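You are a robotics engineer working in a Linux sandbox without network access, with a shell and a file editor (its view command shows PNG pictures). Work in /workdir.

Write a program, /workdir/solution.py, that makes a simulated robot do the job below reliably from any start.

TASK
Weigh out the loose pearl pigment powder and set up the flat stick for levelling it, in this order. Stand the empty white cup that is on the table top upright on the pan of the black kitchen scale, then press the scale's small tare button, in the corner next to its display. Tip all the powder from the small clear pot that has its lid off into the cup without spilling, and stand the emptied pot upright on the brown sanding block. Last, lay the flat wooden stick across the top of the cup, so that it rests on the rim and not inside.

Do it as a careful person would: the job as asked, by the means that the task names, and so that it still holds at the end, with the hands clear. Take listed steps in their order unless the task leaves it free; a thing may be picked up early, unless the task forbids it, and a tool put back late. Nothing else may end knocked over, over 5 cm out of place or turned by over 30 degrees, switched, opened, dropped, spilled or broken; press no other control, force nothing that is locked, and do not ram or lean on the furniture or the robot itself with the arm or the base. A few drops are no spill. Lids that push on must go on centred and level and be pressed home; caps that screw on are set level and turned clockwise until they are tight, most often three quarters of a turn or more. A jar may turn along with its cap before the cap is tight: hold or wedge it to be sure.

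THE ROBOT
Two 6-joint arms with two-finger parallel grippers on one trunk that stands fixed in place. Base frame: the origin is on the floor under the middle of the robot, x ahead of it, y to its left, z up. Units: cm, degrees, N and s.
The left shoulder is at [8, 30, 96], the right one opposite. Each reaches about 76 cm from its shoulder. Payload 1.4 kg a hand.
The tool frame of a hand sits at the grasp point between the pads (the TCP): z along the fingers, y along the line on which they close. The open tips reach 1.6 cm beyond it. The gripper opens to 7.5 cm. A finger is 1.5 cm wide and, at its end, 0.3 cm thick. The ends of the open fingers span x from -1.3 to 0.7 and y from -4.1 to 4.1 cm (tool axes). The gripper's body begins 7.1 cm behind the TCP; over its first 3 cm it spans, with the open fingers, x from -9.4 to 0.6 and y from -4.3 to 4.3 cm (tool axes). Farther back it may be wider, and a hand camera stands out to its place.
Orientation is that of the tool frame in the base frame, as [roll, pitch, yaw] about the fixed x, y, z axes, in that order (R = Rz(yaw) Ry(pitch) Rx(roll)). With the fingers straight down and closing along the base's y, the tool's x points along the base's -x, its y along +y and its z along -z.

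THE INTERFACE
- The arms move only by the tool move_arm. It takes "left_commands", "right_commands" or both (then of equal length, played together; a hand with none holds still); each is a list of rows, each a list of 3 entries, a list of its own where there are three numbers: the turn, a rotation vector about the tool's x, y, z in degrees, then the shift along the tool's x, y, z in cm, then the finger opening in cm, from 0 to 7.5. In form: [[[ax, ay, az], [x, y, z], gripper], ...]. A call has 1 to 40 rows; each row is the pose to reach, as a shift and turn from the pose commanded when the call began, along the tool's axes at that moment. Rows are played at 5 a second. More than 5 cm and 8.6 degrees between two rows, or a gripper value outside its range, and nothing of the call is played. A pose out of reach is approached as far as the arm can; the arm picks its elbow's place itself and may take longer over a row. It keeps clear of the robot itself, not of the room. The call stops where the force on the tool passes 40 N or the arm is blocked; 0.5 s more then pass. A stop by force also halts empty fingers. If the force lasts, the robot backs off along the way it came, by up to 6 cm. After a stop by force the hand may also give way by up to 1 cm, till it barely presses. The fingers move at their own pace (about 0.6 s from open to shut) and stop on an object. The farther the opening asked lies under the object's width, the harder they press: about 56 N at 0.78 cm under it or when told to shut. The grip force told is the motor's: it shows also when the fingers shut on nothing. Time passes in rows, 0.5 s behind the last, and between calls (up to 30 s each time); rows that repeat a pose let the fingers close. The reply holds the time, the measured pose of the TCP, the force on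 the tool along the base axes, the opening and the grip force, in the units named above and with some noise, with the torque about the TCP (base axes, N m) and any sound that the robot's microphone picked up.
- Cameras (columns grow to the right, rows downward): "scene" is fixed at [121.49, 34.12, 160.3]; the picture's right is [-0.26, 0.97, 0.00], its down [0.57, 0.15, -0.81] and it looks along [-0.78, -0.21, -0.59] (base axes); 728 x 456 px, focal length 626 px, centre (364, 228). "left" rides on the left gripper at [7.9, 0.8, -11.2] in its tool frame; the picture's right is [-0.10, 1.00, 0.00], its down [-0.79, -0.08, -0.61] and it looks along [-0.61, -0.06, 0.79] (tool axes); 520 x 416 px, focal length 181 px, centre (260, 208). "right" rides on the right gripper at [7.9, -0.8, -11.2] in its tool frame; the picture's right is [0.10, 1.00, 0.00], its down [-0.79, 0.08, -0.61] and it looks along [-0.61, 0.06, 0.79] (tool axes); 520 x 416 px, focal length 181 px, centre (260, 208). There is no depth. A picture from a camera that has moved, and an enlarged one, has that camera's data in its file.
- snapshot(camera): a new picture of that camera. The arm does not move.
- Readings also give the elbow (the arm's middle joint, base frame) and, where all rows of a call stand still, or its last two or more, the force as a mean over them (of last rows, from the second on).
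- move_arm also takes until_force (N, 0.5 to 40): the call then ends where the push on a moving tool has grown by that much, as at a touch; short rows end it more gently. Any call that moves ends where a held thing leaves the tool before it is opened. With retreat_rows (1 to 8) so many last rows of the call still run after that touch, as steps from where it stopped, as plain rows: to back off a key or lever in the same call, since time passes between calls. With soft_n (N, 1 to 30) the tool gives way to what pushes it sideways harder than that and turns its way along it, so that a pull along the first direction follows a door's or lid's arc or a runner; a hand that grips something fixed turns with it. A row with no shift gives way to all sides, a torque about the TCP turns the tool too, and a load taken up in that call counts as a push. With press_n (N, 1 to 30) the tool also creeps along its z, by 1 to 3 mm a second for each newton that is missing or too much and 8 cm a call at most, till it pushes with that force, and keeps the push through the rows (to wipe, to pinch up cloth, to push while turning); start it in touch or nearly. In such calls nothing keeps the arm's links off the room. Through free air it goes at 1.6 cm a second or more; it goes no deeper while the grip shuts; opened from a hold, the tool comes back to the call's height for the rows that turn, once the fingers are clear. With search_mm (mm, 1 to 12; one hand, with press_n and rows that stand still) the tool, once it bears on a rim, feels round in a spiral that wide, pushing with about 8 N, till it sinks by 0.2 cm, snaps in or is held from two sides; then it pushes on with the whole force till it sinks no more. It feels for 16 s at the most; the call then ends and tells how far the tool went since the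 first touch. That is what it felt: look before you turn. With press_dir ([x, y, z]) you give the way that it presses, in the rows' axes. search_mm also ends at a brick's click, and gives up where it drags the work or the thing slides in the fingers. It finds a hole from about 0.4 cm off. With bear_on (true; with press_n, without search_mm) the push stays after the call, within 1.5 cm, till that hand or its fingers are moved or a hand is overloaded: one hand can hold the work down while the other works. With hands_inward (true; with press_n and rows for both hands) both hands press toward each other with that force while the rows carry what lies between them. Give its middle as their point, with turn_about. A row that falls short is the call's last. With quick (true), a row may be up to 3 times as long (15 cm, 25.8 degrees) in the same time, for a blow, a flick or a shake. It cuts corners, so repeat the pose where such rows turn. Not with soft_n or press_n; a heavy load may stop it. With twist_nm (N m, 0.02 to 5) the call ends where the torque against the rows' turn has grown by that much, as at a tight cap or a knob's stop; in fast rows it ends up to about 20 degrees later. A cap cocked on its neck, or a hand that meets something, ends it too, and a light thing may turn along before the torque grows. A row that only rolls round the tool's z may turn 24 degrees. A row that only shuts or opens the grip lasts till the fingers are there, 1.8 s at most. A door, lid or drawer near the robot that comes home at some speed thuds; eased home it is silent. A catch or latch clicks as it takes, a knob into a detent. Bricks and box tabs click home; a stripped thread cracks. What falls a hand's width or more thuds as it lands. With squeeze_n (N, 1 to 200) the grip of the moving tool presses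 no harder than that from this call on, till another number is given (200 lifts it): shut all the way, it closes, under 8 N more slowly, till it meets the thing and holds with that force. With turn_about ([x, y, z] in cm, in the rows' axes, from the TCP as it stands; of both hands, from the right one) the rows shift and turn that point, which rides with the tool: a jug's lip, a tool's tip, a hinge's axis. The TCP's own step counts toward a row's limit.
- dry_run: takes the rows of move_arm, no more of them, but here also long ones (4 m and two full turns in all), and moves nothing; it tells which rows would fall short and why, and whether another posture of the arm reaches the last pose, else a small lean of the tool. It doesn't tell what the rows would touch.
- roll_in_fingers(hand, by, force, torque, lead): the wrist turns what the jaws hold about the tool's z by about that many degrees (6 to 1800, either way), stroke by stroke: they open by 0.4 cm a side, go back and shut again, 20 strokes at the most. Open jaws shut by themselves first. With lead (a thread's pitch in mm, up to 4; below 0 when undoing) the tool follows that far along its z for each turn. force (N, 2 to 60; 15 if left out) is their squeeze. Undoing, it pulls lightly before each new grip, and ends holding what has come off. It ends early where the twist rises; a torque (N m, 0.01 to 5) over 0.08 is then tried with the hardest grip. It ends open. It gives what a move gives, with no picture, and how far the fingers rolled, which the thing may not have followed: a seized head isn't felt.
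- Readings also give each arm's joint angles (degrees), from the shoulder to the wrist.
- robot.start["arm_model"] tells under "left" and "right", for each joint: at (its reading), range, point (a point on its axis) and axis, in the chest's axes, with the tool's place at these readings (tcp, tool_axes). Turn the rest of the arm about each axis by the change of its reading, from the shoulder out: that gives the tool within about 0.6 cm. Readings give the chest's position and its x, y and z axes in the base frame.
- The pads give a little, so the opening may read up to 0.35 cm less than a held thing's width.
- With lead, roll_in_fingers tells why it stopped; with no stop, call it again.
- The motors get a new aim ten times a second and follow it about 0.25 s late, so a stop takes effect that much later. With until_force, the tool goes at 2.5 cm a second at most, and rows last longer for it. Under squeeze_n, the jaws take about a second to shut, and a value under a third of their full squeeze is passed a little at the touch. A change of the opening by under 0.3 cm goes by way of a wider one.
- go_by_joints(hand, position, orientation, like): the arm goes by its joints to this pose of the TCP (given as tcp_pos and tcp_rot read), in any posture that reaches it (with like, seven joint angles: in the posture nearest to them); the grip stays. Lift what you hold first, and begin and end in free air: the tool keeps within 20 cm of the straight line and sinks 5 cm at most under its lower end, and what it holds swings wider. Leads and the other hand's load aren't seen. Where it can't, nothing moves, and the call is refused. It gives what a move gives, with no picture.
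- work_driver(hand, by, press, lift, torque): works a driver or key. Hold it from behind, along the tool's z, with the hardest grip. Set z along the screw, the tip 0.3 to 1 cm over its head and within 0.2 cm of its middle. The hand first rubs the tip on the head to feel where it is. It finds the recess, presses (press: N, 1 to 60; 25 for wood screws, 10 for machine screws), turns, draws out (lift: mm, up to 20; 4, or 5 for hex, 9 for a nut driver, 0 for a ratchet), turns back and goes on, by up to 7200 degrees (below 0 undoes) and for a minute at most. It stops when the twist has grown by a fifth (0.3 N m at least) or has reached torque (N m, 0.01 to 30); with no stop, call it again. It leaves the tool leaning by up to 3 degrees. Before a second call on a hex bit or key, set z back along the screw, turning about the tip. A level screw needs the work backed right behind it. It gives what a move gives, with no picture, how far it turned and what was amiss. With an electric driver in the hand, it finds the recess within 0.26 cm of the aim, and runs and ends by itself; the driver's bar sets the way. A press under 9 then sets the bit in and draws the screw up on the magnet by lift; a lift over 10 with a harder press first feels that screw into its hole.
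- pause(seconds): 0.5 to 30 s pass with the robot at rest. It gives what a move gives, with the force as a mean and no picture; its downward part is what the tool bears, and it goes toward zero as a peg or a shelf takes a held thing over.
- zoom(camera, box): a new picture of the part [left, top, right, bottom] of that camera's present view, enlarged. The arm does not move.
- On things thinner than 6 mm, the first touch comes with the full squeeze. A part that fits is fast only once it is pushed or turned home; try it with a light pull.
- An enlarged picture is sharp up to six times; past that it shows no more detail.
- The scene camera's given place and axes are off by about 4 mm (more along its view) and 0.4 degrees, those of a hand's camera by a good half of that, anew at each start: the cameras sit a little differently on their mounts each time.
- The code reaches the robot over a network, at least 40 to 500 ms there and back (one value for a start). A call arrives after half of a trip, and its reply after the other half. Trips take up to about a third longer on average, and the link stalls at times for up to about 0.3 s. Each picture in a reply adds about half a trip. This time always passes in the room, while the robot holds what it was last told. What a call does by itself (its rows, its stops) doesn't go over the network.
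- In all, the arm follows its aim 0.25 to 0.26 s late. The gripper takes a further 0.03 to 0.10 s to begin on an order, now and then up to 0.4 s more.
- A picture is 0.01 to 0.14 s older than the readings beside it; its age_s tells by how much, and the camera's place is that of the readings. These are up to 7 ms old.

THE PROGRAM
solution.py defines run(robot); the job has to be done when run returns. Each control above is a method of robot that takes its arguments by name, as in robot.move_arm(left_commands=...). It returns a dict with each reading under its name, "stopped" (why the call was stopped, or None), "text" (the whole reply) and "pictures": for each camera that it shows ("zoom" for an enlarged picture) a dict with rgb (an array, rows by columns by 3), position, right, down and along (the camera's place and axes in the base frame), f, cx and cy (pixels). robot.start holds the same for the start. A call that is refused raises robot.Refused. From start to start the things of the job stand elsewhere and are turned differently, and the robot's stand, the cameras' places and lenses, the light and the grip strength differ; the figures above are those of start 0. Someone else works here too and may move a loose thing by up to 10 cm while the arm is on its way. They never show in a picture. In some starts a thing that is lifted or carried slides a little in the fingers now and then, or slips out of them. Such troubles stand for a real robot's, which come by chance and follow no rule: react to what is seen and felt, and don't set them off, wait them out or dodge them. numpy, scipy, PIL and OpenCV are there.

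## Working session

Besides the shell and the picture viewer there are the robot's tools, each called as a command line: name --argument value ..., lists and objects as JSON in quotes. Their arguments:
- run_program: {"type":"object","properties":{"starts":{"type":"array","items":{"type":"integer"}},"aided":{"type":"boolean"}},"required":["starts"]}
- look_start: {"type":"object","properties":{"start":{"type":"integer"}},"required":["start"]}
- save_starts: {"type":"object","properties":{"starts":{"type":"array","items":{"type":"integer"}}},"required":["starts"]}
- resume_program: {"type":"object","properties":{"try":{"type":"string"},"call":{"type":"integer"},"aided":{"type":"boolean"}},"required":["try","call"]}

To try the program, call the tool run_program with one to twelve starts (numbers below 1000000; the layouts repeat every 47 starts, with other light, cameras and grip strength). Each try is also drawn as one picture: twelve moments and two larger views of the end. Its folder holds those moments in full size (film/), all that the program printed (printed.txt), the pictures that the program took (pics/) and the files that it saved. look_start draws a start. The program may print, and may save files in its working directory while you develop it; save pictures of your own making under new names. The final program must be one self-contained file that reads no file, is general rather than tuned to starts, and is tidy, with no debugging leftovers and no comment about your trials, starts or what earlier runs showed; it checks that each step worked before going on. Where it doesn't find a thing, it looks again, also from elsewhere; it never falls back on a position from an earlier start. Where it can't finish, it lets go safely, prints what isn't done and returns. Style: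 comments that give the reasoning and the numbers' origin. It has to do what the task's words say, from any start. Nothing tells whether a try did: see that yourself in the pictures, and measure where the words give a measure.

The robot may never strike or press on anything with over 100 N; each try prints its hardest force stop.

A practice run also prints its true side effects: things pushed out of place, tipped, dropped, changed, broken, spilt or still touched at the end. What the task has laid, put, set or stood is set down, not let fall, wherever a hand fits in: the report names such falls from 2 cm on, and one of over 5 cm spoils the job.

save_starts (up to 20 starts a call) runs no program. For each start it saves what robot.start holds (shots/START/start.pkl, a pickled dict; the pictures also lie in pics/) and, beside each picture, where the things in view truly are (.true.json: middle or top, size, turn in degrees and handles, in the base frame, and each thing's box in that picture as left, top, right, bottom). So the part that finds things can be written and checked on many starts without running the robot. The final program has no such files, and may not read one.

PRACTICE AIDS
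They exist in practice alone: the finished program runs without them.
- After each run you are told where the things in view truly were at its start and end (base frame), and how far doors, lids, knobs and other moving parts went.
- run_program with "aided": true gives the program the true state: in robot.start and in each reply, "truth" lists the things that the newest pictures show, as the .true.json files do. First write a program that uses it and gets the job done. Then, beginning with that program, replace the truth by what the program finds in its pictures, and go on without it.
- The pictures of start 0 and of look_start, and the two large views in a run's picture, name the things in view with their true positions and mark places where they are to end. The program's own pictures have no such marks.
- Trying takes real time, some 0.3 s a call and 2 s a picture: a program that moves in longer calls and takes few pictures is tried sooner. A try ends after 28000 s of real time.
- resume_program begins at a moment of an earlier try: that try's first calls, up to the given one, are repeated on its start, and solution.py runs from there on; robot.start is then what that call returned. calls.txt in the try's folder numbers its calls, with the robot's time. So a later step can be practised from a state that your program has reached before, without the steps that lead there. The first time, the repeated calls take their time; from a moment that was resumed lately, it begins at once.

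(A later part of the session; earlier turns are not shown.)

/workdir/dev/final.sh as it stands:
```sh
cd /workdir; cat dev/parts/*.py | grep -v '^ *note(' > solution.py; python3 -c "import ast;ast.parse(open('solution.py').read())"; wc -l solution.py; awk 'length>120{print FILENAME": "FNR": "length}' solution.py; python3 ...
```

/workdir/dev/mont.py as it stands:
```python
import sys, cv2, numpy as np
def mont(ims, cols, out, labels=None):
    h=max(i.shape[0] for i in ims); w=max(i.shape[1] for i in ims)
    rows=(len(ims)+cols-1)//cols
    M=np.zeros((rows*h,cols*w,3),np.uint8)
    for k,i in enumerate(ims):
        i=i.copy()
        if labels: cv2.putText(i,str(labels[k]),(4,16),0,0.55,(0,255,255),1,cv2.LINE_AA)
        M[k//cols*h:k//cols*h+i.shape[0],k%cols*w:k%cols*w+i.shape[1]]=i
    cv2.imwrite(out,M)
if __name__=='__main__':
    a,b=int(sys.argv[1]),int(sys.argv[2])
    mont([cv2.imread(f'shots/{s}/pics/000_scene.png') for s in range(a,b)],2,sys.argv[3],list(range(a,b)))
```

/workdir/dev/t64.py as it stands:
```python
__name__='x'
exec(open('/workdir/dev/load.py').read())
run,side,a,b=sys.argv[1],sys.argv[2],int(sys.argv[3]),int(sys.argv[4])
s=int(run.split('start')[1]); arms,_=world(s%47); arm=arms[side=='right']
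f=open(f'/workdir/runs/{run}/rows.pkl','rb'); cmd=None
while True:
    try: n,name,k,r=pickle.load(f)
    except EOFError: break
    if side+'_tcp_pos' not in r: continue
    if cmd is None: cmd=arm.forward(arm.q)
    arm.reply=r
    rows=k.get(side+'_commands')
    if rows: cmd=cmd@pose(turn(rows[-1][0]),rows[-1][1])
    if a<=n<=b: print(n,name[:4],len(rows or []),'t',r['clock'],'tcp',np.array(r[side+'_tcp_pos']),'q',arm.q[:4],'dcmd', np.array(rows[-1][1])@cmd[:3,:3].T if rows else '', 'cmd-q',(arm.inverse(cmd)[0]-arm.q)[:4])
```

```bash
cd /workdir; grep -n "call" runs/062_start93/log.txt | sed -n 16,24p | cut -c1-100; python3 dev/t64.py 062_start93 left 50 75 | cut -c1-220; python3 dev/t64.py 062_start89 left 50 75 | cut -c1-220
```

```text
66:     #16 call 46 t=128 err [-0.23 -0.2   0.  ]
72:     #17 call 52 t=148 True err [-0.11 -0.19  0.05]
82:     #18 call 60 t=158 True err [-0.09 -0.15  0.05]
93:     #19 call 67 t=170 err [ 0.01 -0.18  0.13] expected err [-0.02  0.05  0.12]
99:     #20 call 70 t=177 True err [-0.2 -0.   0. ]
101:     #21 call 70 t=177 err [-0.18 -0.17  0.  ] expected err [-0.12 -0.27  0.04]
112:     #22 call 77 t=188 True err [-0.16 -0.17  0.05]
119:     #23 call 83 t=215 True err [-0.25  0.02  0.  ]
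122:     #24 call 83 t=215 True err [-0.02  0.07  0.05]
50 move 23 t 147.7 tcp [ 70.78   3.79 105.19] q [23.47 54.86 36.97 15.46] dcmd [-22.46 -32.47  -4.43] cmd-q [ 0.65  0.79  0.42 -0.34]
53 move 6 t 150.7 tcp [ 71.81   3.64 101.18] q [23.19 58.91 37.14 12.88] dcmd [ 1.29  0.28 -3.46] cmd-q [ 0.36  1.1  -0.74 -0.37]
54 move 3 t 151.9 tcp [ 73.19   3.56 101.36] q [22.87 62.75 31.76 11.61] dcmd [ 1.02  0.13 -0.18] cmd-q [ 0.42 -0.25  1.89 -0.7 ]
55 move 5 t 153.5 tcp [ 72.58   3.59 100.  ] q [23.14 62.66 32.48 13.97] dcmd [-0.7  -0.22 -0.78] cmd-q [ 0.62 -0.33  1.28 -0.59]
56 move 5 t 155.1 tcp [ 72.74   3.4  100.2 ] q [23.22 62.43 33.39 12.19] dcmd [ 0.13 -0.23  1.13] cmd-q [ 0.54 -0.56  0.19  0.03]
57 move 5 t 156.7 tcp [ 72.59   3.49 100.33] q [23.17 62.4  32.65 13.55] dcmd [-0.14  0.22  0.78] cmd-q [ 0.44 -1.3   0.7  -0.42]
58 move 5 t 158.3 tcp [ 72.83   3.33 102.62] q [23.1 61.9 30.9 13.1] dcmd [0.18 0.04 0.65] cmd-q [ 0.35 -1.01  2.4  -0.87]
61 move 5 t 161.3 tcp [72.32  3.96 99.66] q [22.83 61.89 33.73 14.7 ] dcmd [-0.69  0.76 -3.54] cmd-q [0.24 0.39 0.77 0.11]
62 move 5 t 162.9 tcp [ 72.45   3.66 100.04] q [23.04 62.05 33.39 13.89] dcmd [ 0.16 -0.49  1.23] cmd-q [ 0.35 -0.14  0.95 -0.83]
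63 move 5 t 164.6 tcp [ 72.54   3.76 100.61] q [22.9 61.8 33.  13.9] dcmd [0.12 0.15 0.67] cmd-q [ 0.35 -0.28  1.27 -1.25]
64 move 8 t 167.9 tcp [ 72.63   3.76 101.18] q [22.9 61.8 32.3 14. ] dcmd [0. 0. 0.] cmd-q [ 0.35 -0.28  1.97 -1.35]
65 move 5 t 169.5 tcp [ 71.02   4.37 101.75] q [22.9 55.9 40.4 14. ] dcmd [-1.47  0.59  2.65] cmd-q [ 0.39 -0.44 -1.   -0.01]
68 move 29 t 177.0 tcp [ 51.7   -8.74 106.29] q [50.07 33.43 69.61 11.16] dcmd [-17.17 -16.06   3.98] cmd-q [ 0.43 -1.12  0.37 -0.15]
71 move 3 t 180.1 tcp [ 52.19  -8.47 104.9 ] q [48.91 33.51 71.74  9.88] dcmd [ 0.62  0.12 -2.49] cmd-q [ 0.29 -0.07  0.48 -0.38]
72 move 5 t 181.7 tcp [ 51.89  -8.52 104.36] q [49.17 33.46 72.52  9.9 ] dcmd [-0.45 -0.26 -1.11] cmd-q [ 0.56  0.73 -0.14  0.45]
73 move 4 t 183.1 tcp [ 52.01  -8.69 103.11] q [49.26 34.43 73.61  8.24] dcmd [ 0.11 -0.14 -1.33] cmd-q [ 0.69  0.66  0.59 -0.72]
74 move 6 t 185.3 tcp [ 52.05  -8.72 102.89] q [49.38 34.77 73.64  7.91] dcmd [0. 0. 0.] cmd-q [ 0.58  0.31  0.56 -0.38]
75 move 9 t 187.7 tcp [ 50.21  -8.85 107.31] q [51.04 31.97 67.65 17.54] dcmd [-2.02  0.17  6.05] cmd-q [ 0.63 -0.91 -0.19  0.03]
50 move 40 t 143.3 tcp [ 61.78  39.58 128.47] q [-16.01  19.09  58.46  11.7 ] dcmd [-12.44 -42.46  31.4 ] cmd-q [ 0.56 -0.34  0.75 -1.59]
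51 move 33 t 150.5 tcp [ 74.02  13.69 102.14] q [13.17 54.89 42.25 11.94] dcmd [ -4.48 -15.57 -36.06] cmd-q [ 0.21  0.88 -0.15 -0.01]
54 move 10 t 154.5 tcp [76.12 13.12 98.6 ] q [13.26 64.94 30.86 13.62] dcmd [ 2.13 -0.47 -3.42] cmd-q [ 0.09  0.19  1.39 -1.47]
55 move 4 t 155.9 tcp [76.68 13.16 97.36] q [13.2 66.9 30.2 12. ] dcmd [ 0.53  0.06 -1.59] cmd-q [ 0.01  0.66  0.91 -1.12]
56 move 5 t 157.4 tcp [76.89 12.88 97.46] q [13.29 67.64 29.19 11.39] dcmd [-0.06 -0.23 -0.42] cmd-q [-0.05  0.2   2.07 -0.62]
57 move 5 t 159.0 tcp [76.83 13.05 97.27] q [13.2  67.45 29.65 11.52] dcmd [-0.35  0.33 -0.61] cmd-q [-0.07  0.32  1.7   1.01]
58 move 5 t 160.6 tcp [76.63 13.09 97.01] q [13.18 66.98 30.6  11.73] dcmd [-0.2  -0.01 -0.32] cmd-q [0.01 0.78 0.83 1.57]
61 move 5 t 163.3 tcp [76.01 13.4  95.59] q [13.04 67.04 31.05 14.44] dcmd [-0.05  0.45  1.25] cmd-q [-0.23 -0.12 -0.5   0.21]
62 move 5 t 165.0 tcp [76.49 13.47 98.1 ] q [12.9 65.7 30.9 12.5] dcmd [0.34 0.08 2.71] cmd-q [-0.28 -0.07 -0.73 -0.03]
63 move 5 t 166.6 tcp [76.44 13.37 98.04] q [12.91 65.39 31.68 11.87] dcmd [-0.1  -0.22 -1.29] cmd-q [-0.19  1.05 -1.13  0.57]
64 move 5 t 168.2 tcp [76.59 13.23 96.92] q [13.1 67.5 29.2 13.3] dcmd [-0.1  -0.03 -1.35] cmd-q [-0.24 -0.27  1.82 -0.85]
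65 move 8 t 171.1 tcp [76.78 13.24 97.6 ] q [12.92 67.   29.83 11.77] dcmd [0. 0. 0.] cmd-q [-0.06  0.23  1.19  0.68]
66 move 8 t 173.3 tcp [75.38 13.56 98.14] q [12.9 61.6 37.3 12. ] dcmd [-1.39  0.33  3.11] cmd-q [-0.05 -1.58  0.85  0.23]
69 move 27 t 180.3 tcp [ 59.4    6.84 104.76] q [25.4  29.18 70.28 22.36] dcmd [-14.61  -7.26   8.67] cmd-q [ 0.29 -0.74  0.3   0.11]
72 move 5 t 184.0 tcp [ 59.63   6.8  101.06] q [25.19 28.56 80.98 10.44] dcmd [ 0.55 -0.04 -4.28] cmd-q [-0.14 -0.45  1.28 -1.3 ]
73 move 5 t 185.6 tcp [ 59.51   6.9  100.48] q [24.93 28.53 82.03  9.79] dcmd [-0.03  0.19 -1.02] cmd-q [-0.09  0.36  0.41 -0.35]
74 move 4 t 186.9 tcp [59.53  6.85 99.01] q [25.13 29.32 83.96  7.43] dcmd [ 0.13  0.   -1.78] cmd-q [ 0.04  0.76  0.58 -0.97]
75 move 6 t 188.9 tcp [59.58  6.97 98.87] q [25.13 29.48 83.94  7.44] dcmd [0. 0. 0.] cmd-q [ 0.04  0.6   0.6  -0.98]
```

```bash
cd /workdir; sh dev/final.sh; grep -n "note(\|traceback\|pickle" solution.py; cp solution.py dev/solution_clean_v10.py; python3 -c "
import solution; print('ok')"
```

```text
1886 solution.py
ok
```

run_program --starts '[191,192,193,194,195,196,197,198]'

```text
start 191: the program ran to its end; ended at 417 s after 173 calls; force stops 0; side effects: none; picture: runs/063_start191/film.png
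truly, at the start (base frame, cm): mixing cup middle [66.0, 25.6, 94.7], turned -90.0 degrees; kitchen scale pan top [57.8, 9.6, 91.8], turned -90.0 degrees; kitchen scale tare button middle [47.4, 4.1, 91.9], slid to -0.0 (shut 0.0, open 0.2); pearl pigment pot middle [61.6, -8.9, 104.0], turned 94.0 degrees; sanding block middle [64.3, -29.6, 91.5], turned 176.0 degrees; stir stick middle [53.0, 34.6, 101.9], turned -105.0 degrees; gloss paint tin middle [53.0, 34.6, 95.9], turned -90.0 degrees; lid middle [47.0, -7.4, 90.5], turned -90.0 degrees; kitchen scale middle [56.0, 9.6, 90.9], turned -90.0 degrees; gloss paint tin middle [60.0, -7.4, 95.9], turned -90.0 degrees; glove drawer middle [61.4, -5.5, 76.5], slid to 0.0 (shut 0.0, open 38.0); clamp drawer middle [61.5, 55.2, 76.5], slid to 0.0 (shut 0.0, open 38.0); mixing drawer middle [61.5, -56.8, 76.5], slid to 0.0 (shut 0.0, open 38.0)
truly, at the end (base frame, cm): mixing cup middle [57.5, 9.7, 96.5], turned -101.0 degrees; kitchen scale pan top [57.8, 9.6, 91.8], turned -90.0 degrees; kitchen scale tare button middle [47.4, 4.1, 91.9], slid to -0.0 (shut 0.0, open 0.2); pearl pigment pot middle [64.2, -29.3, 95.2], turned 102.0 degrees; sanding block middle [64.3, -29.6, 91.5], turned 176.0 degrees; stir stick middle [57.2, 9.7, 101.4], turned -105.0 degrees
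truly, parts that move: kitchen scale tare button slides from 0 (shut) to 2 (open) mm: -0 at the start, -0 to 1.1 on the way, -0 at the end; glove drawer slides from 0 (shut) to 380 (open) mm: 0 at the start, 0 to 0 on the way, 0 at the end; clamp drawer slides from 0 (shut) to 380 (open) mm: 0 at the start, 0 to 0 on the way, 0 at the end; mixing drawer slides from 0 (shut) to 380 (open) mm: 0 at the start, 0 to 0 on the way, 0 at the end
Done: the powder is in the tared cup, the pot is on the block and the stick lies across the rim.

start 192: the program ran to its end; ended at 420 s after 176 calls; force stops 0; side effects: none; picture: runs/063_start192/film.png
truly, at the start (base frame, cm): mixing cup middle [71.6, 20.4, 94.7], turned -98.0 degrees; kitchen scale pan top [57.8, 5.2, 91.8], turned -90.0 degrees; kitchen scale tare button middle [47.4, -0.3, 91.9], slid to -0.0 (shut 0.0, open 0.2); pearl pigment pot middle [60.0, -11.8, 104.0], turned -90.0 degrees; sanding block middle [56.4, -24.9, 91.5], turned -17.0 degrees; stir stick middle [53.0, 30.2, 101.9], turned -105.0 degrees; gloss paint tin middle [53.0, 30.2, 95.9], turned -90.0 degrees; lid middle [47.0, -11.8, 90.5], turned -90.0 degrees; gloss paint tin middle [60.0, -11.8, 95.9], turned -90.0 degrees; kitchen scale middle [56.0, 5.2, 90.9], turned -90.0 degrees; glove drawer middle [61.4, -5.5, 76.5], slid to 0.0 (shut 0.0, open 38.0); clamp drawer middle [61.5, 55.2, 76.5], slid to 0.0 (shut 0.0, open 38.0); mixing drawer middle [61.5, -56.8, 76.5], slid to 0.0 (shut 0.0, open 38.0)
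truly, at the end (base frame, cm): mixing cup middle [57.4, 5.1, 96.5], turned -104.0 degrees; kitchen scale pan top [57.8, 5.2, 91.8], turned -90.0 degrees; kitchen scale tare button middle [47.4, -0.3, 91.9], slid to -0.0 (shut 0.0, open 0.2); pearl pigment pot middle [56.6, -24.7, 95.2], turned -75.0 degrees; sanding block middle [56.4, -24.9, 91.5], turned -17.0 degrees; stir stick middle [56.9, 5.4, 101.4], turned -105.0 degrees
truly, parts that move: kitchen scale tare button slides from 0 (shut) to 2 (open) mm: -0 at the start, -0 to 1.9 on the way, -0 at the end; glove drawer slides from 0 (shut) to 380 (open) mm: 0 at the start, 0 to 0 on the way, 0 at the end; clamp drawer slides from 0 (shut) to 380 (open) mm: 0 at the start, 0 to 0 on the way, 0 at the end; mixing drawer slides from 0 (shut) to 380 (open) mm: 0 at the start, 0 to 0 on the way, 0 at the end
Done: the powder is in the tared cup, the pot is on the block and the stick lies across the rim.

start 193: the program ran to its end; ended at 439 s after 181 calls; force stops 0; side effects: none; picture: runs/063_start193/film.png
truly, at the start (base frame, cm): mixing cup middle [66.0, 25.5, 94.7], turned -90.0 degrees; kitchen scale pan top [57.8, 9.5, 91.8], turned -90.0 degrees; kitchen scale tare button middle [47.4, 4.0, 91.9], slid to -0.0 (shut 0.0, open 0.2); pearl pigment pot middle [61.3, -6.4, 104.0], turned -88.0 degrees; sanding block middle [49.1, -25.5, 91.5], turned -168.0 degrees; stir stick middle [53.0, 34.5, 101.9], turned -105.0 degrees; gloss paint tin middle [53.0, 34.5, 95.9], turned -90.0 degrees; lid middle [47.0, -7.5, 90.5], turned -90.0 degrees; kitchen scale middle [56.0, 9.5, 90.9], turned -90.0 degrees; gloss paint tin middle [60.0, -7.5, 95.9], turned -90.0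 degrees; glove drawer middle [61.4, -5.5, 76.5], slid to 0.0 (shut 0.0, open 38.0); clamp drawer middle [61.5, 55.2, 76.5], slid to 0.0 (shut 0.0, open 38.0); mixing drawer middle [61.5, -56.8, 76.5], slid to 0.0 (shut 0.0, open 38.0)
truly, at the end (base frame, cm): mixing cup middle [58.0, 9.4, 96.5], turned -110.0 degrees; kitchen scale pan top [57.8, 9.5, 91.8], turned -90.0 degrees; kitchen scale tare button middle [47.4, 4.0, 91.9], slid to -0.0 (shut 0.0, open 0.2); pearl pigment pot middle [49.6, -25.7, 95.2], turned -80.0 degrees; sanding block middle [49.1, -25.5, 91.5], turned -168.0 degrees; stir stick middle [57.6, 9.5, 101.4], turned -105.0 degrees
truly, parts that move: kitchen scale tare button slides from 0 (shut) to 2 (open) mm: -0 at the start, -0 to 2 on the way, -0 at the end; glove drawer slides from 0 (shut) to 380 (open) mm: 0 at the start, 0 to 0 on the way, 0 at the end; clamp drawer slides from 0 (shut) to 380 (open) mm: 0 at the start, 0 to 0 on the way, 0 at the end; mixing drawer slides from 0 (shut) to 380 (open) mm: 0 at the start, 0 to 0 on the way, 0 at the end
Done: the powder is in the tared cup, the pot is on the block and the stick lies across the rim.

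start 194: the program ran to its end; ended at 482 s after 171 calls; force stops 0; side effects: none; picture: runs/063_start194/film.png
truly, at the start (base frame, cm): mixing cup middle [69.5, 15.6, 94.7], turned -66.0 degrees; kitchen scale pan top [52.8, 11.9, 91.8], turned -90.0 degrees; kitchen scale tare button middle [42.4, 6.4, 91.9], slid to -0.0 (shut 0.0, open 0.2); pearl pigment pot middle [55.1, -3.4, 104.0], turned 2.0 degrees; sanding block middle [54.0, -25.9, 91.5], turned -96.0 degrees; stir stick middle [48.0, 36.9, 101.9], turned -105.0 degrees; gloss paint tin middle [48.0, 36.9, 95.9], turned -90.0 degrees; kitchen scale middle [51.0, 11.9, 90.9], turned -90.0 degrees; lid middle [42.0, -5.1, 90.5], turned -90.0 degrees; glove drawer middle [56.4, -10.5, 76.5], slid to 0.0 (shut 0.0, open 38.0); gloss paint tin middle [55.0, -5.1, 95.9], turned -90.0 degrees; clamp drawer middle [56.5, 50.2, 76.5], slid to 0.0 (shut 0.0, open 38.0); mixing drawer middle [56.5, -61.8, 76.5], slid to 0.0 (shut 0.0, open 38.0)
truly, at the end (base frame, cm): mixing cup middle [53.0, 11.6, 96.5], turned -67.0 degrees; kitchen scale pan top [52.8, 11.9, 91.8], turned -90.0 degrees; kitchen scale tare button middle [42.4, 6.4, 91.9], slid to -0.0 (shut 0.0, open 0.2); pearl pigment pot middle [53.8, -25.7, 95.2], turned 71.0 degrees; sanding block middle [54.0, -25.9, 91.5], turned -96.0 degrees; stir stick middle [53.0, 11.5, 101.4], turned -104.0 degrees; gloss paint tin middle [48.0, 36.9, 95.9], turned -90.0 degrees
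truly, parts that move: kitchen scale tare button slides from 0 (shut) to 2 (open) mm: -0 at the start, -0 to 2 on the way, -0 at the end; glove drawer slides from 0 (shut) to 380 (open) mm: 0 at the start, 0 to 0 on the way, 0 at the end; clamp drawer slides from 0 (shut) to 380 (open) mm: 0 at the start, 0 to 0 on the way, 0 at the end; mixing drawer slides from 0 (shut) to 380 (open) mm: 0 at the start, 0 to 0 on the way, 0 at the end
Done: the powder is in the tared cup, the pot is on the block and the stick lies across the rim.

start 195: the program ran to its end; ended at 381 s after 141 calls; force stops 0; side effects: pearl pot tipped; pearl pot was dropped, not set down; picture: runs/063_start195/film.png
truly, at the start (base frame, cm): mixing cup middle [67.8, 21.2, 94.7], turned 80.0 degrees; kitchen scale pan top [52.8, 3.1, 91.8], turned -90.0 degrees; kitchen scale tare button middle [42.4, -2.4, 91.9], slid to -0.0 (shut 0.0, open 0.2); pearl pigment pot middle [53.4, -13.5, 104.0], turned -21.0 degrees; sanding block middle [50.7, -31.5, 91.5], turned 148.0 degrees; stir stick middle [48.0, 28.1, 101.9], turned -105.0 degrees; gloss paint tin middle [48.0, 28.1, 95.9], turned -90.0 degrees; lid middle [42.0, -13.9, 90.5], turned -90.0 degrees; gloss paint tin middle [55.0, -13.9, 95.9], turned -90.0 degrees; kitchen scale middle [51.0, 3.1, 90.9], turned -90.0 degrees; mixing drawer middle [56.5, -41.8, 76.5], slid to 0.0 (shut 0.0, open 38.0); glove drawer middle [56.4, 9.5, 76.5], slid to 0.0 (shut 0.0, open 38.0)
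truly, at the end (base frame, cm): mixing cup middle [52.9, 3.0, 96.5], turned 77.0 degrees; kitchen scale tare button middle [42.4, -2.4, 91.9], slid to -0.0 (shut 0.0, open 0.2); pearl pigment pot middle [59.3, -25.7, 92.6], turned -112.0 degrees; sanding block middle [50.7, -31.5, 91.5], turned 148.0 degrees; stir stick middle [48.0, 28.1, 101.9], turned -105.0 degrees
truly, parts that move: kitchen scale tare button slides from 0 (shut) to 2 (open) mm: -0 at the start, -0 to 2 on the way, -0 at the end; mixing drawer slides from 0 (shut) to 380 (open) mm: 0 at the start, 0 to 0 on the way, 0 at the end; glove drawer slides from 0 (shut) to 380 (open) mm: 0 at the start, 0 to 0 on the way, 0 at the end; heat gun fan turns from 0 (shut) to 360 (open) degrees: 0 at the start, 0 to 0 on the way, 0 at the end
Stopped: no arm can both take the pot and bring it where it is to go. Not done: standing the pot on the block, laying the stick across the cup, the last check.

start 196: the program ran to its end; ended at 472 s after 198 calls; force stops 0; side effects: none; picture: runs/063_start196/film.png
truly, at the start (base frame, cm): mixing cup middle [66.0, 39.0, 94.7], turned -90.0 degrees; kitchen scale pan top [57.8, 23.0, 91.8], turned -90.0 degrees; kitchen scale tare button middle [47.4, 17.5, 91.9], slid to -0.0 (shut 0.0, open 0.2); pearl pigment pot middle [59.4, 7.1, 104.0], turned 136.0 degrees; sanding block middle [67.4, -11.0, 91.5], turned -64.0 degrees; stir stick middle [53.0, 48.0, 101.9], turned -105.0 degrees; kitchen scale middle [56.0, 23.0, 90.9], turned -90.0 degrees; lid middle [47.0, 6.0, 90.5], turned -90.0 degrees; gloss paint tin middle [53.0, 48.0, 95.9], turned -90.0 degrees; gloss paint tin middle [60.0, 6.0, 95.9], turned -90.0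 degrees; mixing drawer middle [61.5, -51.8, 76.5], slid to 0.0 (shut 0.0, open 38.0); glove drawer middle [61.4, -0.5, 76.5], slid to 0.0 (shut 0.0, open 38.0); clamp drawer middle [61.5, 60.2, 76.5], slid to 0.0 (shut 0.0, open 38.0)
truly, at the end (base frame, cm): mixing cup middle [57.8, 23.0, 96.5], turned -90.0 degrees; kitchen scale pan top [57.8, 23.0, 91.8], turned -90.0 degrees; kitchen scale tare button middle [47.4, 17.5, 91.9], slid to -0.0 (shut 0.0, open 0.2); pearl pigment pot middle [67.2, -11.1, 95.2], turned 130.0 degrees; sanding block middle [67.4, -11.0, 91.5], turned -64.0 degrees; stir stick middle [58.1, 22.8, 101.4], turned -105.0 degrees
truly, parts that move: kitchen scale tare button slides from 0 (shut) to 2 (open) mm: -0 at the start, -0 to 0.7 on the way, -0 at the end; mixing drawer slides from 0 (shut) to 380 (open) mm: 0 at the start, 0 to 0 on the way, 0 at the end; glove drawer slides from 0 (shut) to 380 (open) mm: 0 at the start, 0 to 0 on the way, 0 at the end; clamp drawer slides from 0 (shut) to 380 (open) mm: 0 at the start, 0 to 0 on the way, 0 at the end
Done: the powder is in the tared cup, the pot is on the block and the stick lies across the rim.

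start 197: the program ran to its end; ended at 399 s after 165 calls; force stops 0; side effects: none; picture: runs/063_start197/film.png
truly, at the start (base frame, cm): mixing cup middle [68.4, 7.3, 94.7], turned -54.0 degrees; kitchen scale pan top [47.8, -5.3, 91.8], turned -90.0 degrees; kitchen scale tare button middle [37.4, -10.8, 91.9], slid to -0.0 (shut 0.0, open 0.2); pearl pigment pot middle [49.3, -23.2, 104.0], turned -154.0 degrees; sanding block middle [37.3, -45.3, 91.5], turned 111.0 degrees; stir stick middle [43.0, 19.7, 101.9], turned -105.0 degrees; gloss paint tin middle [43.0, 19.7, 95.9], turned -90.0 degrees; lid middle [37.0, -22.3, 90.5], turned -90.0 degrees; gloss paint tin middle [50.0, -22.3, 95.9], turned -90.0 degrees; kitchen scale middle [46.0, -5.3, 90.9], turned -90.0 degrees; mixing drawer middle [51.5, -56.8, 76.5], slid to 0.0 (shut 0.0, open 38.0); clamp drawer middle [51.5, 55.2, 76.5], slid to 0.0 (shut 0.0, open 38.0)
truly, at the end (base frame, cm): mixing cup middle [47.9, -4.9, 96.5], turned -53.0 degrees; kitchen scale pan top [47.8, -5.3, 91.8], turned -90.0 degrees; kitchen scale tare button middle [37.4, -10.8, 91.9], slid to -0.0 (shut 0.0, open 0.2); pearl pigment pot middle [37.5, -45.5, 95.2], turned 147.0 degrees; sanding block middle [37.3, -45.3, 91.5], turned 111.0 degrees; stir stick middle [47.7, -4.9, 101.4], turned -105.0 degrees; lid middle [37.0, -22.3, 90.5], turned -90.0 degrees
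truly, parts that move: kitchen scale tare button slides from 0 (shut) to 2 (open) mm: -0 at the start, -0 to 2 on the way, -0 at the end; mixing drawer slides from 0 (shut) to 380 (open) mm: 0 at the start, 0 to 0 on the way, 0 at the end; clamp drawer slides from 0 (shut) to 380 (open) mm: 0 at the start, 0 to 0 on the way, 0 at the end; glove drawer slides from 0 (shut) to 380 (open) mm: 0 at the start, 0 to 0 on the way, 0 at the end
Done: the powder is in the tared cup, the pot is on the block and the stick lies across the rim.

start 198: the program ran to its end; ended at 405 s after 171 calls; force stops 0; side effects: none; picture: runs/063_start198/film.png
truly, at the start (base frame, cm): mixing cup middle [70.7, 18.0, 94.7], turned -97.0 degrees; kitchen scale pan top [57.8, 0.5, 91.8], turned -90.0 degrees; kitchen scale tare button middle [47.4, -5.0, 91.9], slid to -0.0 (shut 0.0, open 0.2); pearl pigment pot middle [59.6, -17.5, 104.0], turned 178.0 degrees; sanding block middle [51.4, -27.2, 91.5], turned -2.0 degrees; stir stick middle [53.0, 25.5, 101.9], turned -105.0 degrees; lid middle [47.0, -16.5, 90.5], turned -90.0 degrees; gloss paint tin middle [53.0, 25.5, 95.9], turned -90.0 degrees; gloss paint tin middle [60.0, -16.5, 95.9], turned -90.0 degrees; mixing drawer middle [61.5, -46.8, 76.5], slid to 0.0 (shut 0.0, open 38.0); kitchen scale middle [56.0, 0.5, 90.9], turned -90.0 degrees; glove drawer middle [61.4, 4.5, 76.5], slid to 0.0 (shut 0.0, open 38.0)
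truly, at the end (base frame, cm): mixing cup middle [57.3, 0.1, 96.5], turned -111.0 degrees; kitchen scale pan top [57.8, 0.5, 91.8], turned -90.0 degrees; kitchen scale tare button middle [47.4, -5.0, 91.9], slid to -0.0 (shut 0.0, open 0.2); pearl pigment pot middle [51.6, -27.3, 95.2], turned -173.0 degrees; sanding block middle [51.4, -27.2, 91.5], turned -2.0 degrees; stir stick middle [57.4, -0.3, 101.4], turned -105.0 degrees
truly, parts that move: kitchen scale tare button slides from 0 (shut) to 2 (open) mm: -0 at the start, -0 to 2 on the way, -0 at the end; mixing drawer slides from 0 (shut) to 380 (open) mm: 0 at the start, 0 to 0 on the way, 0 at the end; glove drawer slides from 0 (shut) to 380 (open) mm: 0 at the start, 0 to 0 on the way, 0 at the end
Done: the powder is in the tared cup, the pot is on the block and the stick lies across the rim.
```

View /workdir/runs/063_start195/film.png

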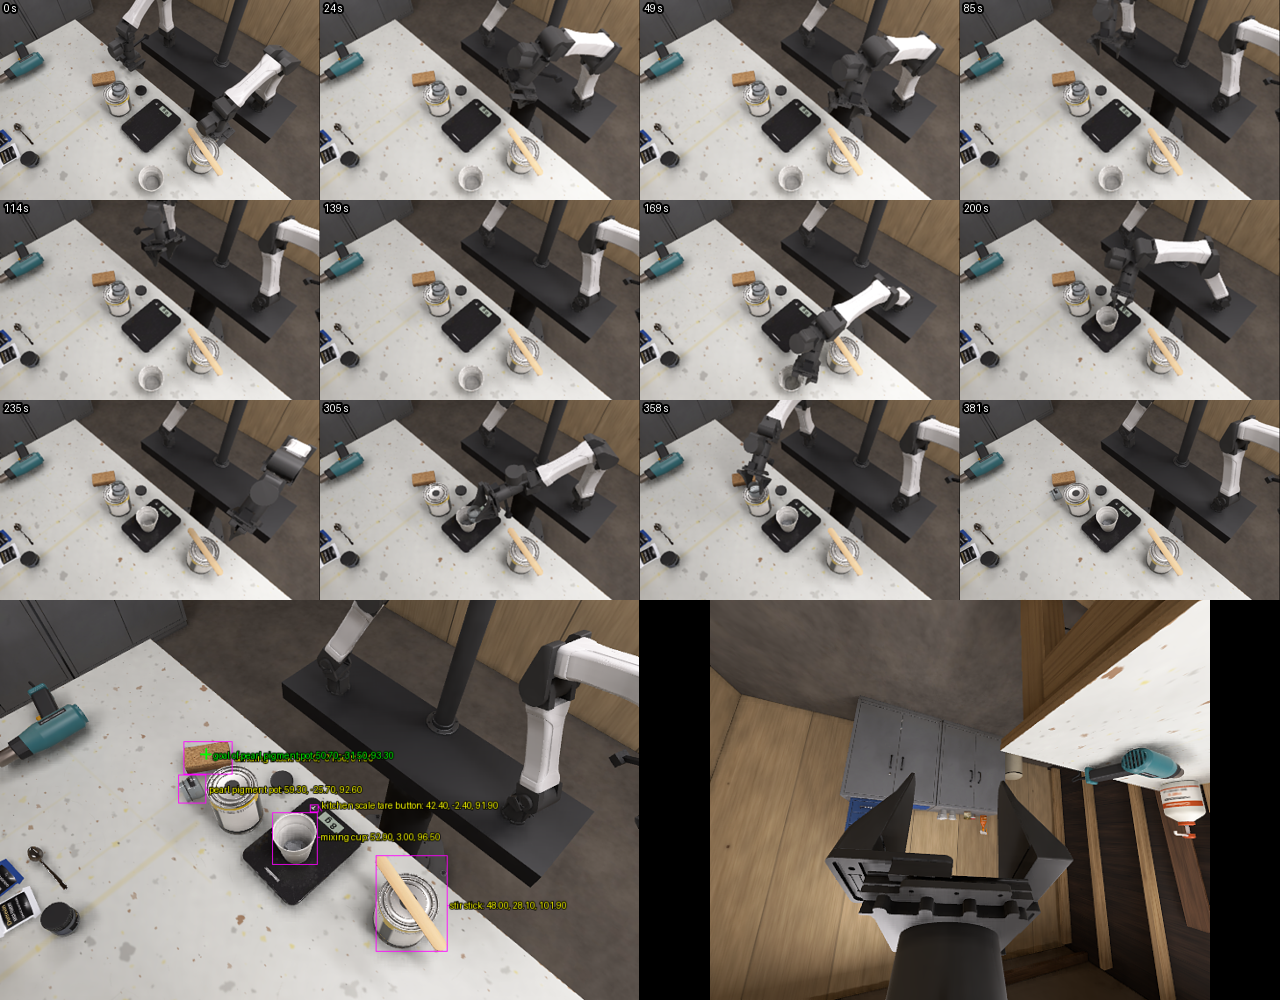

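```bash
cd /workdir; tail -42 runs/063_start195/calls.txt | cut -c1-200; ls runs/063_start195/pics | grep png | tail -50 | tr '\n' ' '; cat dev/pm.py
```

```text
100 270.3 s zoom
101 275.0 s move_arm
102 275.2 s snapshot
103 275.6 s zoom
104 286.2 s move_arm
105 289.9 s move_arm
106 296.5 s move_arm
107 305.2 s move_arm
108 306.5 s move_arm
109 306.8 s snapshot
110 307.2 s zoom
111 312.0 s move_arm
112 312.3 s snapshot
113 312.6 s zoom
114 314.6 s move_arm
115 315.9 s move_arm
116 318.2 s move_arm
117 321.0 s move_arm
118 321.2 s snapshot
119 321.6 s zoom
120 332.4 s move_arm
121 339.0 s move_arm
122 347.6 s move_arm
123 347.8 s snapshot
124 348.6 s zoom
125 351.4 s move_arm
126 352.9 s move_arm
127 353.2 s snapshot
128 353.6 s zoom
129 358.0 s move_arm
130 359.8 s move_arm
131 360.1 s snapshot
132 360.4 s zoom
133 365.6 s move_arm
134 368.6 s move_arm
135 371.2 s move_arm
136 378.8 s move_arm
137 379.0 s snapshot
138 379.4 s zoom
139 379.8 s zoom
140 380.1 s zoom
141 380.5 s zoom
029_left.png 032_left.png 038_right.png 040_right.png 043_right.png 045_right.png 048_right.png 051_right.png 054_right.png 056_right.png 059_right.png 063_zoom.png 069_left.png 070_zoom.png 078_left.png 079_zoom.png 084_left.png 085_zoom.png 088_left.png 089_zoom.png 095_left.png 096_zoom.png 100_left.png 101_zoom.png 111_zoom.png 116_left.png 117_zoom.png 120_left.png 121_zoom.png 125_left.png 126_zoom.png 128_left.png 129_zoom.png 137_left.png 138_zoom.png 140_left.png 141_zoom.png 146_left.png 147_zoom.png 153_right.png 154_zoom.png 157_right.png 158_zoom.png 162_right.png 163_zoom.png 169_scene.png 170_zoom.png 171_zoom.png 172_zoom.png 173_zoom.png # montage of named pictures of a run: pm.py RUNDIR name name ...
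import sys,cv2,glob
sys.path.insert(0,'/workdir/dev')
from mont import mont
d=sys.argv[1]; ims=[];lab=[]
for n in sys.argv[2:]:
    f=glob.glob(f'{d}/pics/{int(n):03d}_*.png')[0]; im=cv2.imread(f); ims.append(cv2.resize(im,(400,320))); lab.append(f.split('/')[-1][:-4])
mont(ims,4,'/workdir/dev/m0.png',lab)
```

```bash
cd /workdir; python3 dev/pm.py runs/063_start195 146 147 153 154 157 158 162 163 169 170 171 172; ls runs/063_start195 runs/063_start195/film
```

```text
runs/063_start195:
calls.txt
film
film.png
pics
printed.txt
solution.py

runs/063_start195/film:
00_0s.png
01_24s.png
02_49s.png
03_85s.png
04_114s.png
05_139s.png
06_169s.png
07_200s.png
08_235s.png
09_305s.png
10_358s.png
11_381s.png
```

View /workdir/dev/m0.png

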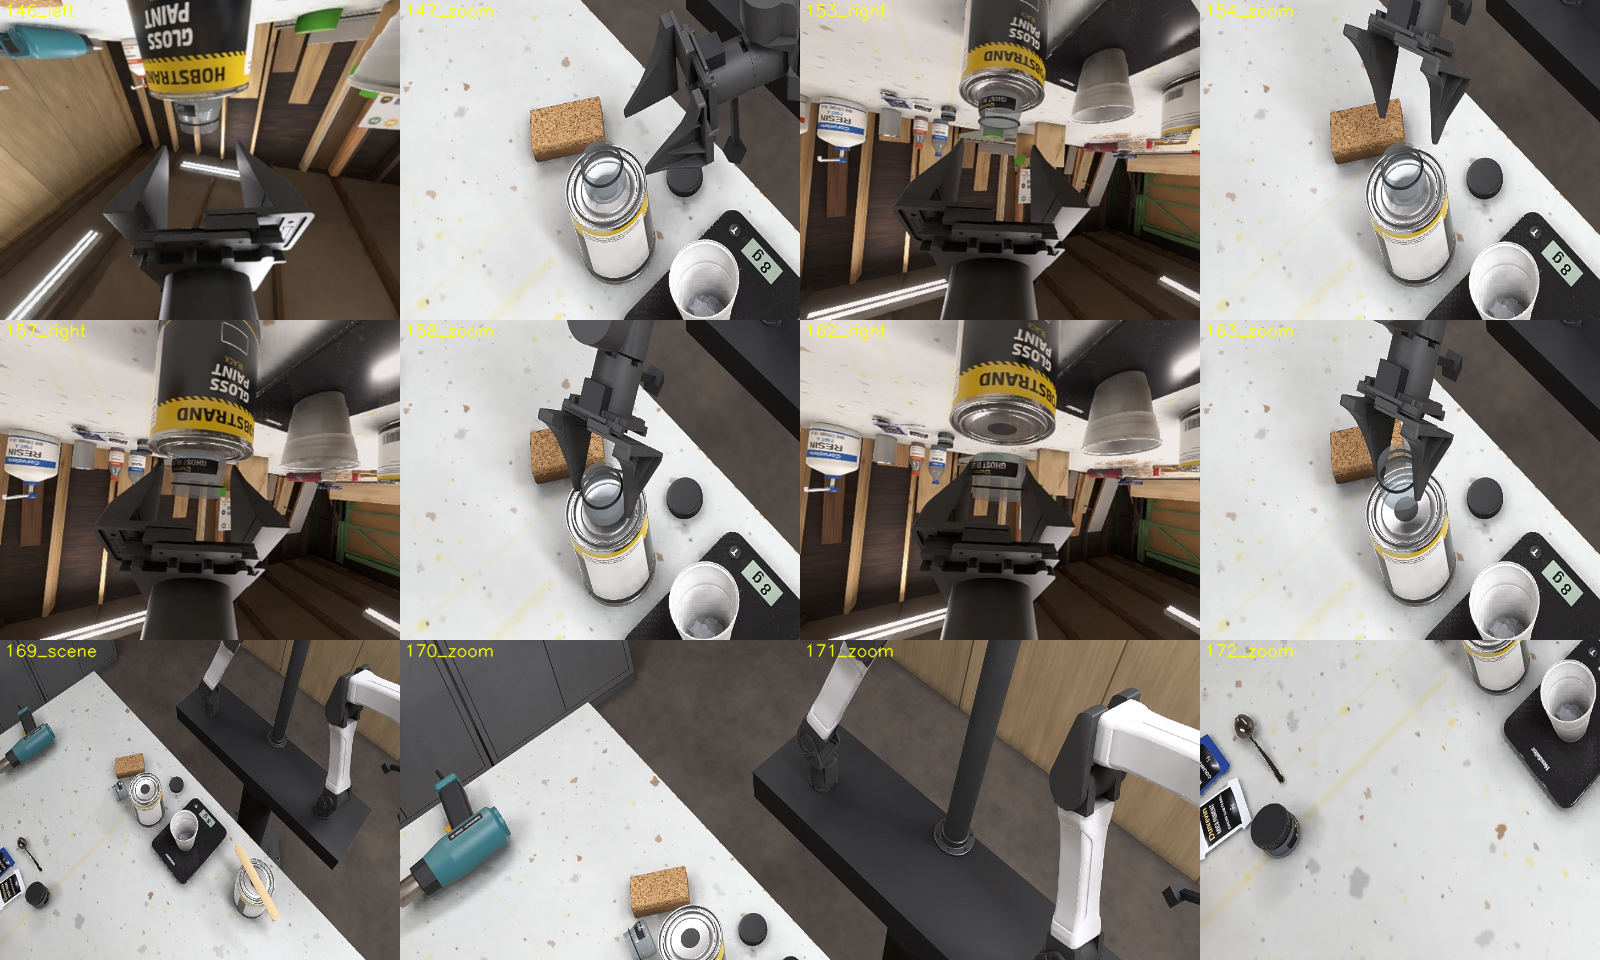

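```bash
cd /workdir; cat dev/load.py; sed -n 1,110p dev/parts/35_things.py; ls dev/t*.py | tail -8; grep -l "lies\|its side" dev/t*.py
```

```text
import glob,pickle,json,sys,time
sys.path.insert(0,'/workdir/dev')
from mont import mont
def note(*a): pass
for f in sorted(glob.glob('/workdir/dev/parts/*.py')):
    if '90_' not in f: exec(compile(open(f).read(),f,'exec'))
np.set_printoptions(linewidth=220, suppress=True, precision=2)
KIND={'mixing cup':'cup','pearl pigment pot':'pot','gloss paint tin':'tin','sanding block':'block','stir stick':'stick','kitchen scale':'scale','lid':'lid'}
def probe(d):
    pics,q=pickle.load(open(d+'/views.pkl','rb')); P=[p for _,p,_ in pics]
    return mosaic([P[0],P[2],P[1],P[3]]),P[4:]
def u8(c): return np.ascontiguousarray(np.uint8((c*220).clip(0,255))[...,::-1])
def truth(s):
    T={}
    for c in ['scene']:
        for t in json.load(open(f'/workdir/shots/{s}/pics/000_{c}.true.json'))['things']:
            k=KIND.get(t['name'])
            if k and k not in('tin','lid'): T[k]=(np.array(t['centre'][:2]+t['foot_top_z'][:1]),0. if k=='scale' else t['yaw'])
    f=T['scale'][0]
    T['tinL']=(f+[-3,25,0],0); T['tinR']=(f+[4,-17,0],0); T['lid']=(f+[-9,-17,0],0)
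    return T
def draw(im,v,t,col=(0,0,255)):
    e,pp=looks(t.kind,((v.eye-t.foot)@t.frame[:3,:3])[None]); e=e.reshape(-1,2,3)
    for a,b in v.project(apply(t.frame,e.reshape(-1,3)))[0].reshape(-1,2,2):
        m=a+(b-a)*.25; n=a+(b-a)*.75
        if abs(m).max()<5000: cv2.line(im,tuple((m*16).astype(int).tolist()),tuple((n*16).astype(int).tolist()),col,1,cv2.LINE_AA,4)
    return im
def world(s):
    T=truth(s); st=pickle.load(open(f'/workdir/shots/{s}/start.pkl','rb'))
    class R: start=st
    return [Arm(R,x) for x in('left','right')],{n:Thing(n[:3] if n.startswith('tin') else n,pose(about(2,y),f)) for n,(f,y) in T.items()}


# ------------------------------------------------------------------------------------------------------ things

# Half length, half width and height. A thing's own frame sits in the middle of its foot, x along its length.
# The two paint tins carry the pot and the stick; the lid is the pot's and is only to be avoided.
SIZES = {"cup": (4.4, 4.4, 9.5), "pot": (2.8, 2.8, 4.4), "tin": (5.4, 5.4, 11.8), "lid": (2.75, 2.75, 1.1),
         "block": (5.5, 3.1, 3.0), "stick": (10.0, 1.25, 0.2), "scale": (11.0, 8.5, 1.8)}
ROUND = ("cup", "pot", "tin", "lid")
TAPER = {"cup": 0.155}  # cm of radius per cm of height
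LYING = 95  # tilt of a fallen pot: its neck is narrower than its foot, so the mouth dips
PAN, BUTTON, DISPLAY = (1.8, 0, 1.8), (-8.6, -5.5, 2.1), (-8.5, 0, 1.8)  # in the scale's frame
RESTS_ON = {"cup": ("scale",), "pot": ("tin", "block", "scale"), "stick": ("tin", "cup", "scale", "block")}

# Scores of `likeness`. A thing in plain sight gets 0.3 to 0.5, and wrong places get 0 or less. The clear pot
# shows little but its black ring and the glossy scale mirrors the lamps, so less is asked of these two.
ENOUGH = {"cup": 0.22, "pot": 0.03, "tin": 0.2, "lid": 0.25, "block": 0.18, "stick": 0.22, "scale": 0.17}
SURE = 0.2  # asked of any thing at an unexpected place, when only one camera has seen it there
RAISED = 0.12  # one camera cannot tell "on a tin" from "on the bench behind it"; this favours the former


class Thing:
    def __init__(self, kind, frame, score=1.0):
        self.kind, self.frame, self.score = kind, frame, score
        self.size = SIZES[kind]

    def at(self, point):
        return apply(self.frame, [point])[0]

    @property
    def foot(self):
        return self.frame[:3, 3]

    @property
    def top(self):
        return self.at(self.size[2] * UP)

    @property
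    def yaw(self):
        return bearing(self.frame[:3, 0])

    @property
    def lies(self):
        return self.frame[2, 2] < 0.5

    def turned_like(self, other):
        """The same thing with its axes, as far as its symmetry allows, along those of another."""
        by = bearing(other.frame[:3, 0] @ self.frame[:3, :3])
        by = by if self.kind in ROUND else 180 * round(by / 180)
        return Thing(self.kind, self.frame @ pose(about(2, by)), self.score)

    def shift_from(self, other):
        """How far its ends lie from another's."""
        return max(np.linalg.norm(self.at((x, 0, 0)) - other.at((x, 0, 0))) for x in (-self.size[0], self.size[0]))

    def distance(self, points):
        """From these points to its surface; below 0 inside."""
        local = (points - self.foot) @ self.frame[:3, :3]
        length, width, height = self.size
        if self.kind in ROUND:
            taper = TAPER.get(self.kind, 0) * np.clip(height - local[..., 2], 0, height)
            side = np.hypot(local[..., 0], local[..., 1]) - length + taper
        else:
            x, y = abs(local[..., 0]) - length, abs(local[..., 1]) - width
            side = np.hypot(x.clip(0), y.clip(0)) + np.maximum(x, y).clip(max=0)
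        rise = abs(local[..., 2] - height / 2) - height / 2
        return np.hypot(side.clip(0), rise.clip(0)) + np.maximum(side, rise).clip(max=0)

    def solid(self, step=1.0):
        """Points all through the thing, about `step` apart, in its own frame."""
        length, width, height = self.size
        spans = (-length, length), (-width, width), (0, height)
        points = grid(*[np.linspace(a, b, int((b - a) / step) + 2) for a, b in spans])
        return points[self.distance(apply(self.frame, points)) < 0.2 * step]


def strokes(points):
    """The pieces (..., n, 2, 3) of a line through the points."""
    return np.stack([points[..., :-1, :], points[..., 1:, :]], -2)


def rounded(length, width, corner, z, n, centre=(0, 0)):
    """A rectangle with round corners, as n strokes of one length."""
    outward = heading(np.arange(2.5, 360, 5))
    points = corner * outward + np.sign(outward) * (length - corner, width - corner, 0) + (*centre, z)
    points = np.vstack([points, points[:1]])
    way = np.r_[0, np.linalg.norm(np.diff(points, axis=0), axis=1).cumsum()]
    return strokes(np.transpose([np.interp(np.linspace(0, way[-1], n + 1), way, c) for c in points.T]))


def looks(kind, eyes):
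    """What a thing shows to cameras at these places of its frame: its edges, and (colour, share, points).

    A share over 0 asks for that colour at the points, one under 0 for its absence. The figures are the radii
    and heights of the things' rims, steps and markings, and the numbers of strokes to draw them with.
    """
    length, width, height = SIZES[kind]
    taper = TAPER.get(kind, 0)
    facing, away, above = bearing(eyes)[:, None], np.hypot(eyes[:, :1], eyes[:, 1:2]), eyes[:, 2:]

    def wall(radius, z, across, whole=False):
        """Points of a round wall; `across` runs from -1 to 1 between its two outlines, or all round."""
        half = np.degrees(np.arccos(np.clip((radius + taper * (above - z)) / away, -0.9, 0.9)))
        angle = facing + across * np.where(whole, 180, half)
        return np.asarray(radius)[..., None] * heading(angle) + np.asarray(z)[..., None] * UP

    def ring(radius, z, n, whole=False):
        return strokes(wall(radius, z, np.linspace(-1, 1, n + 1), whole))

    def end(radius, z, n):
dev/t63.py
dev/t64.py
dev/t65.py
dev/t7.py
dev/t8.py
dev/t9.py
dev/tab.py
dev/truthio.py
dev/t11.py
dev/t13.py
dev/t15.py
dev/t17.py
```

```bash
cd /workdir; python3 -c "
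import cv2
a=cv2.imread('runs/063_start195/pics/170_zoom.png'); print(a.shape)
h,w=a.shape[:2]
c=a[int(h*.65):,int(w*.48):int(w*.88)]
cv2.imwrite('dev/m0.png',cv2.resize(c,None,fx=3,fy=3,interpolation=cv2.INTER_CUBIC))"
```

```text
(456, 728, 3)
```

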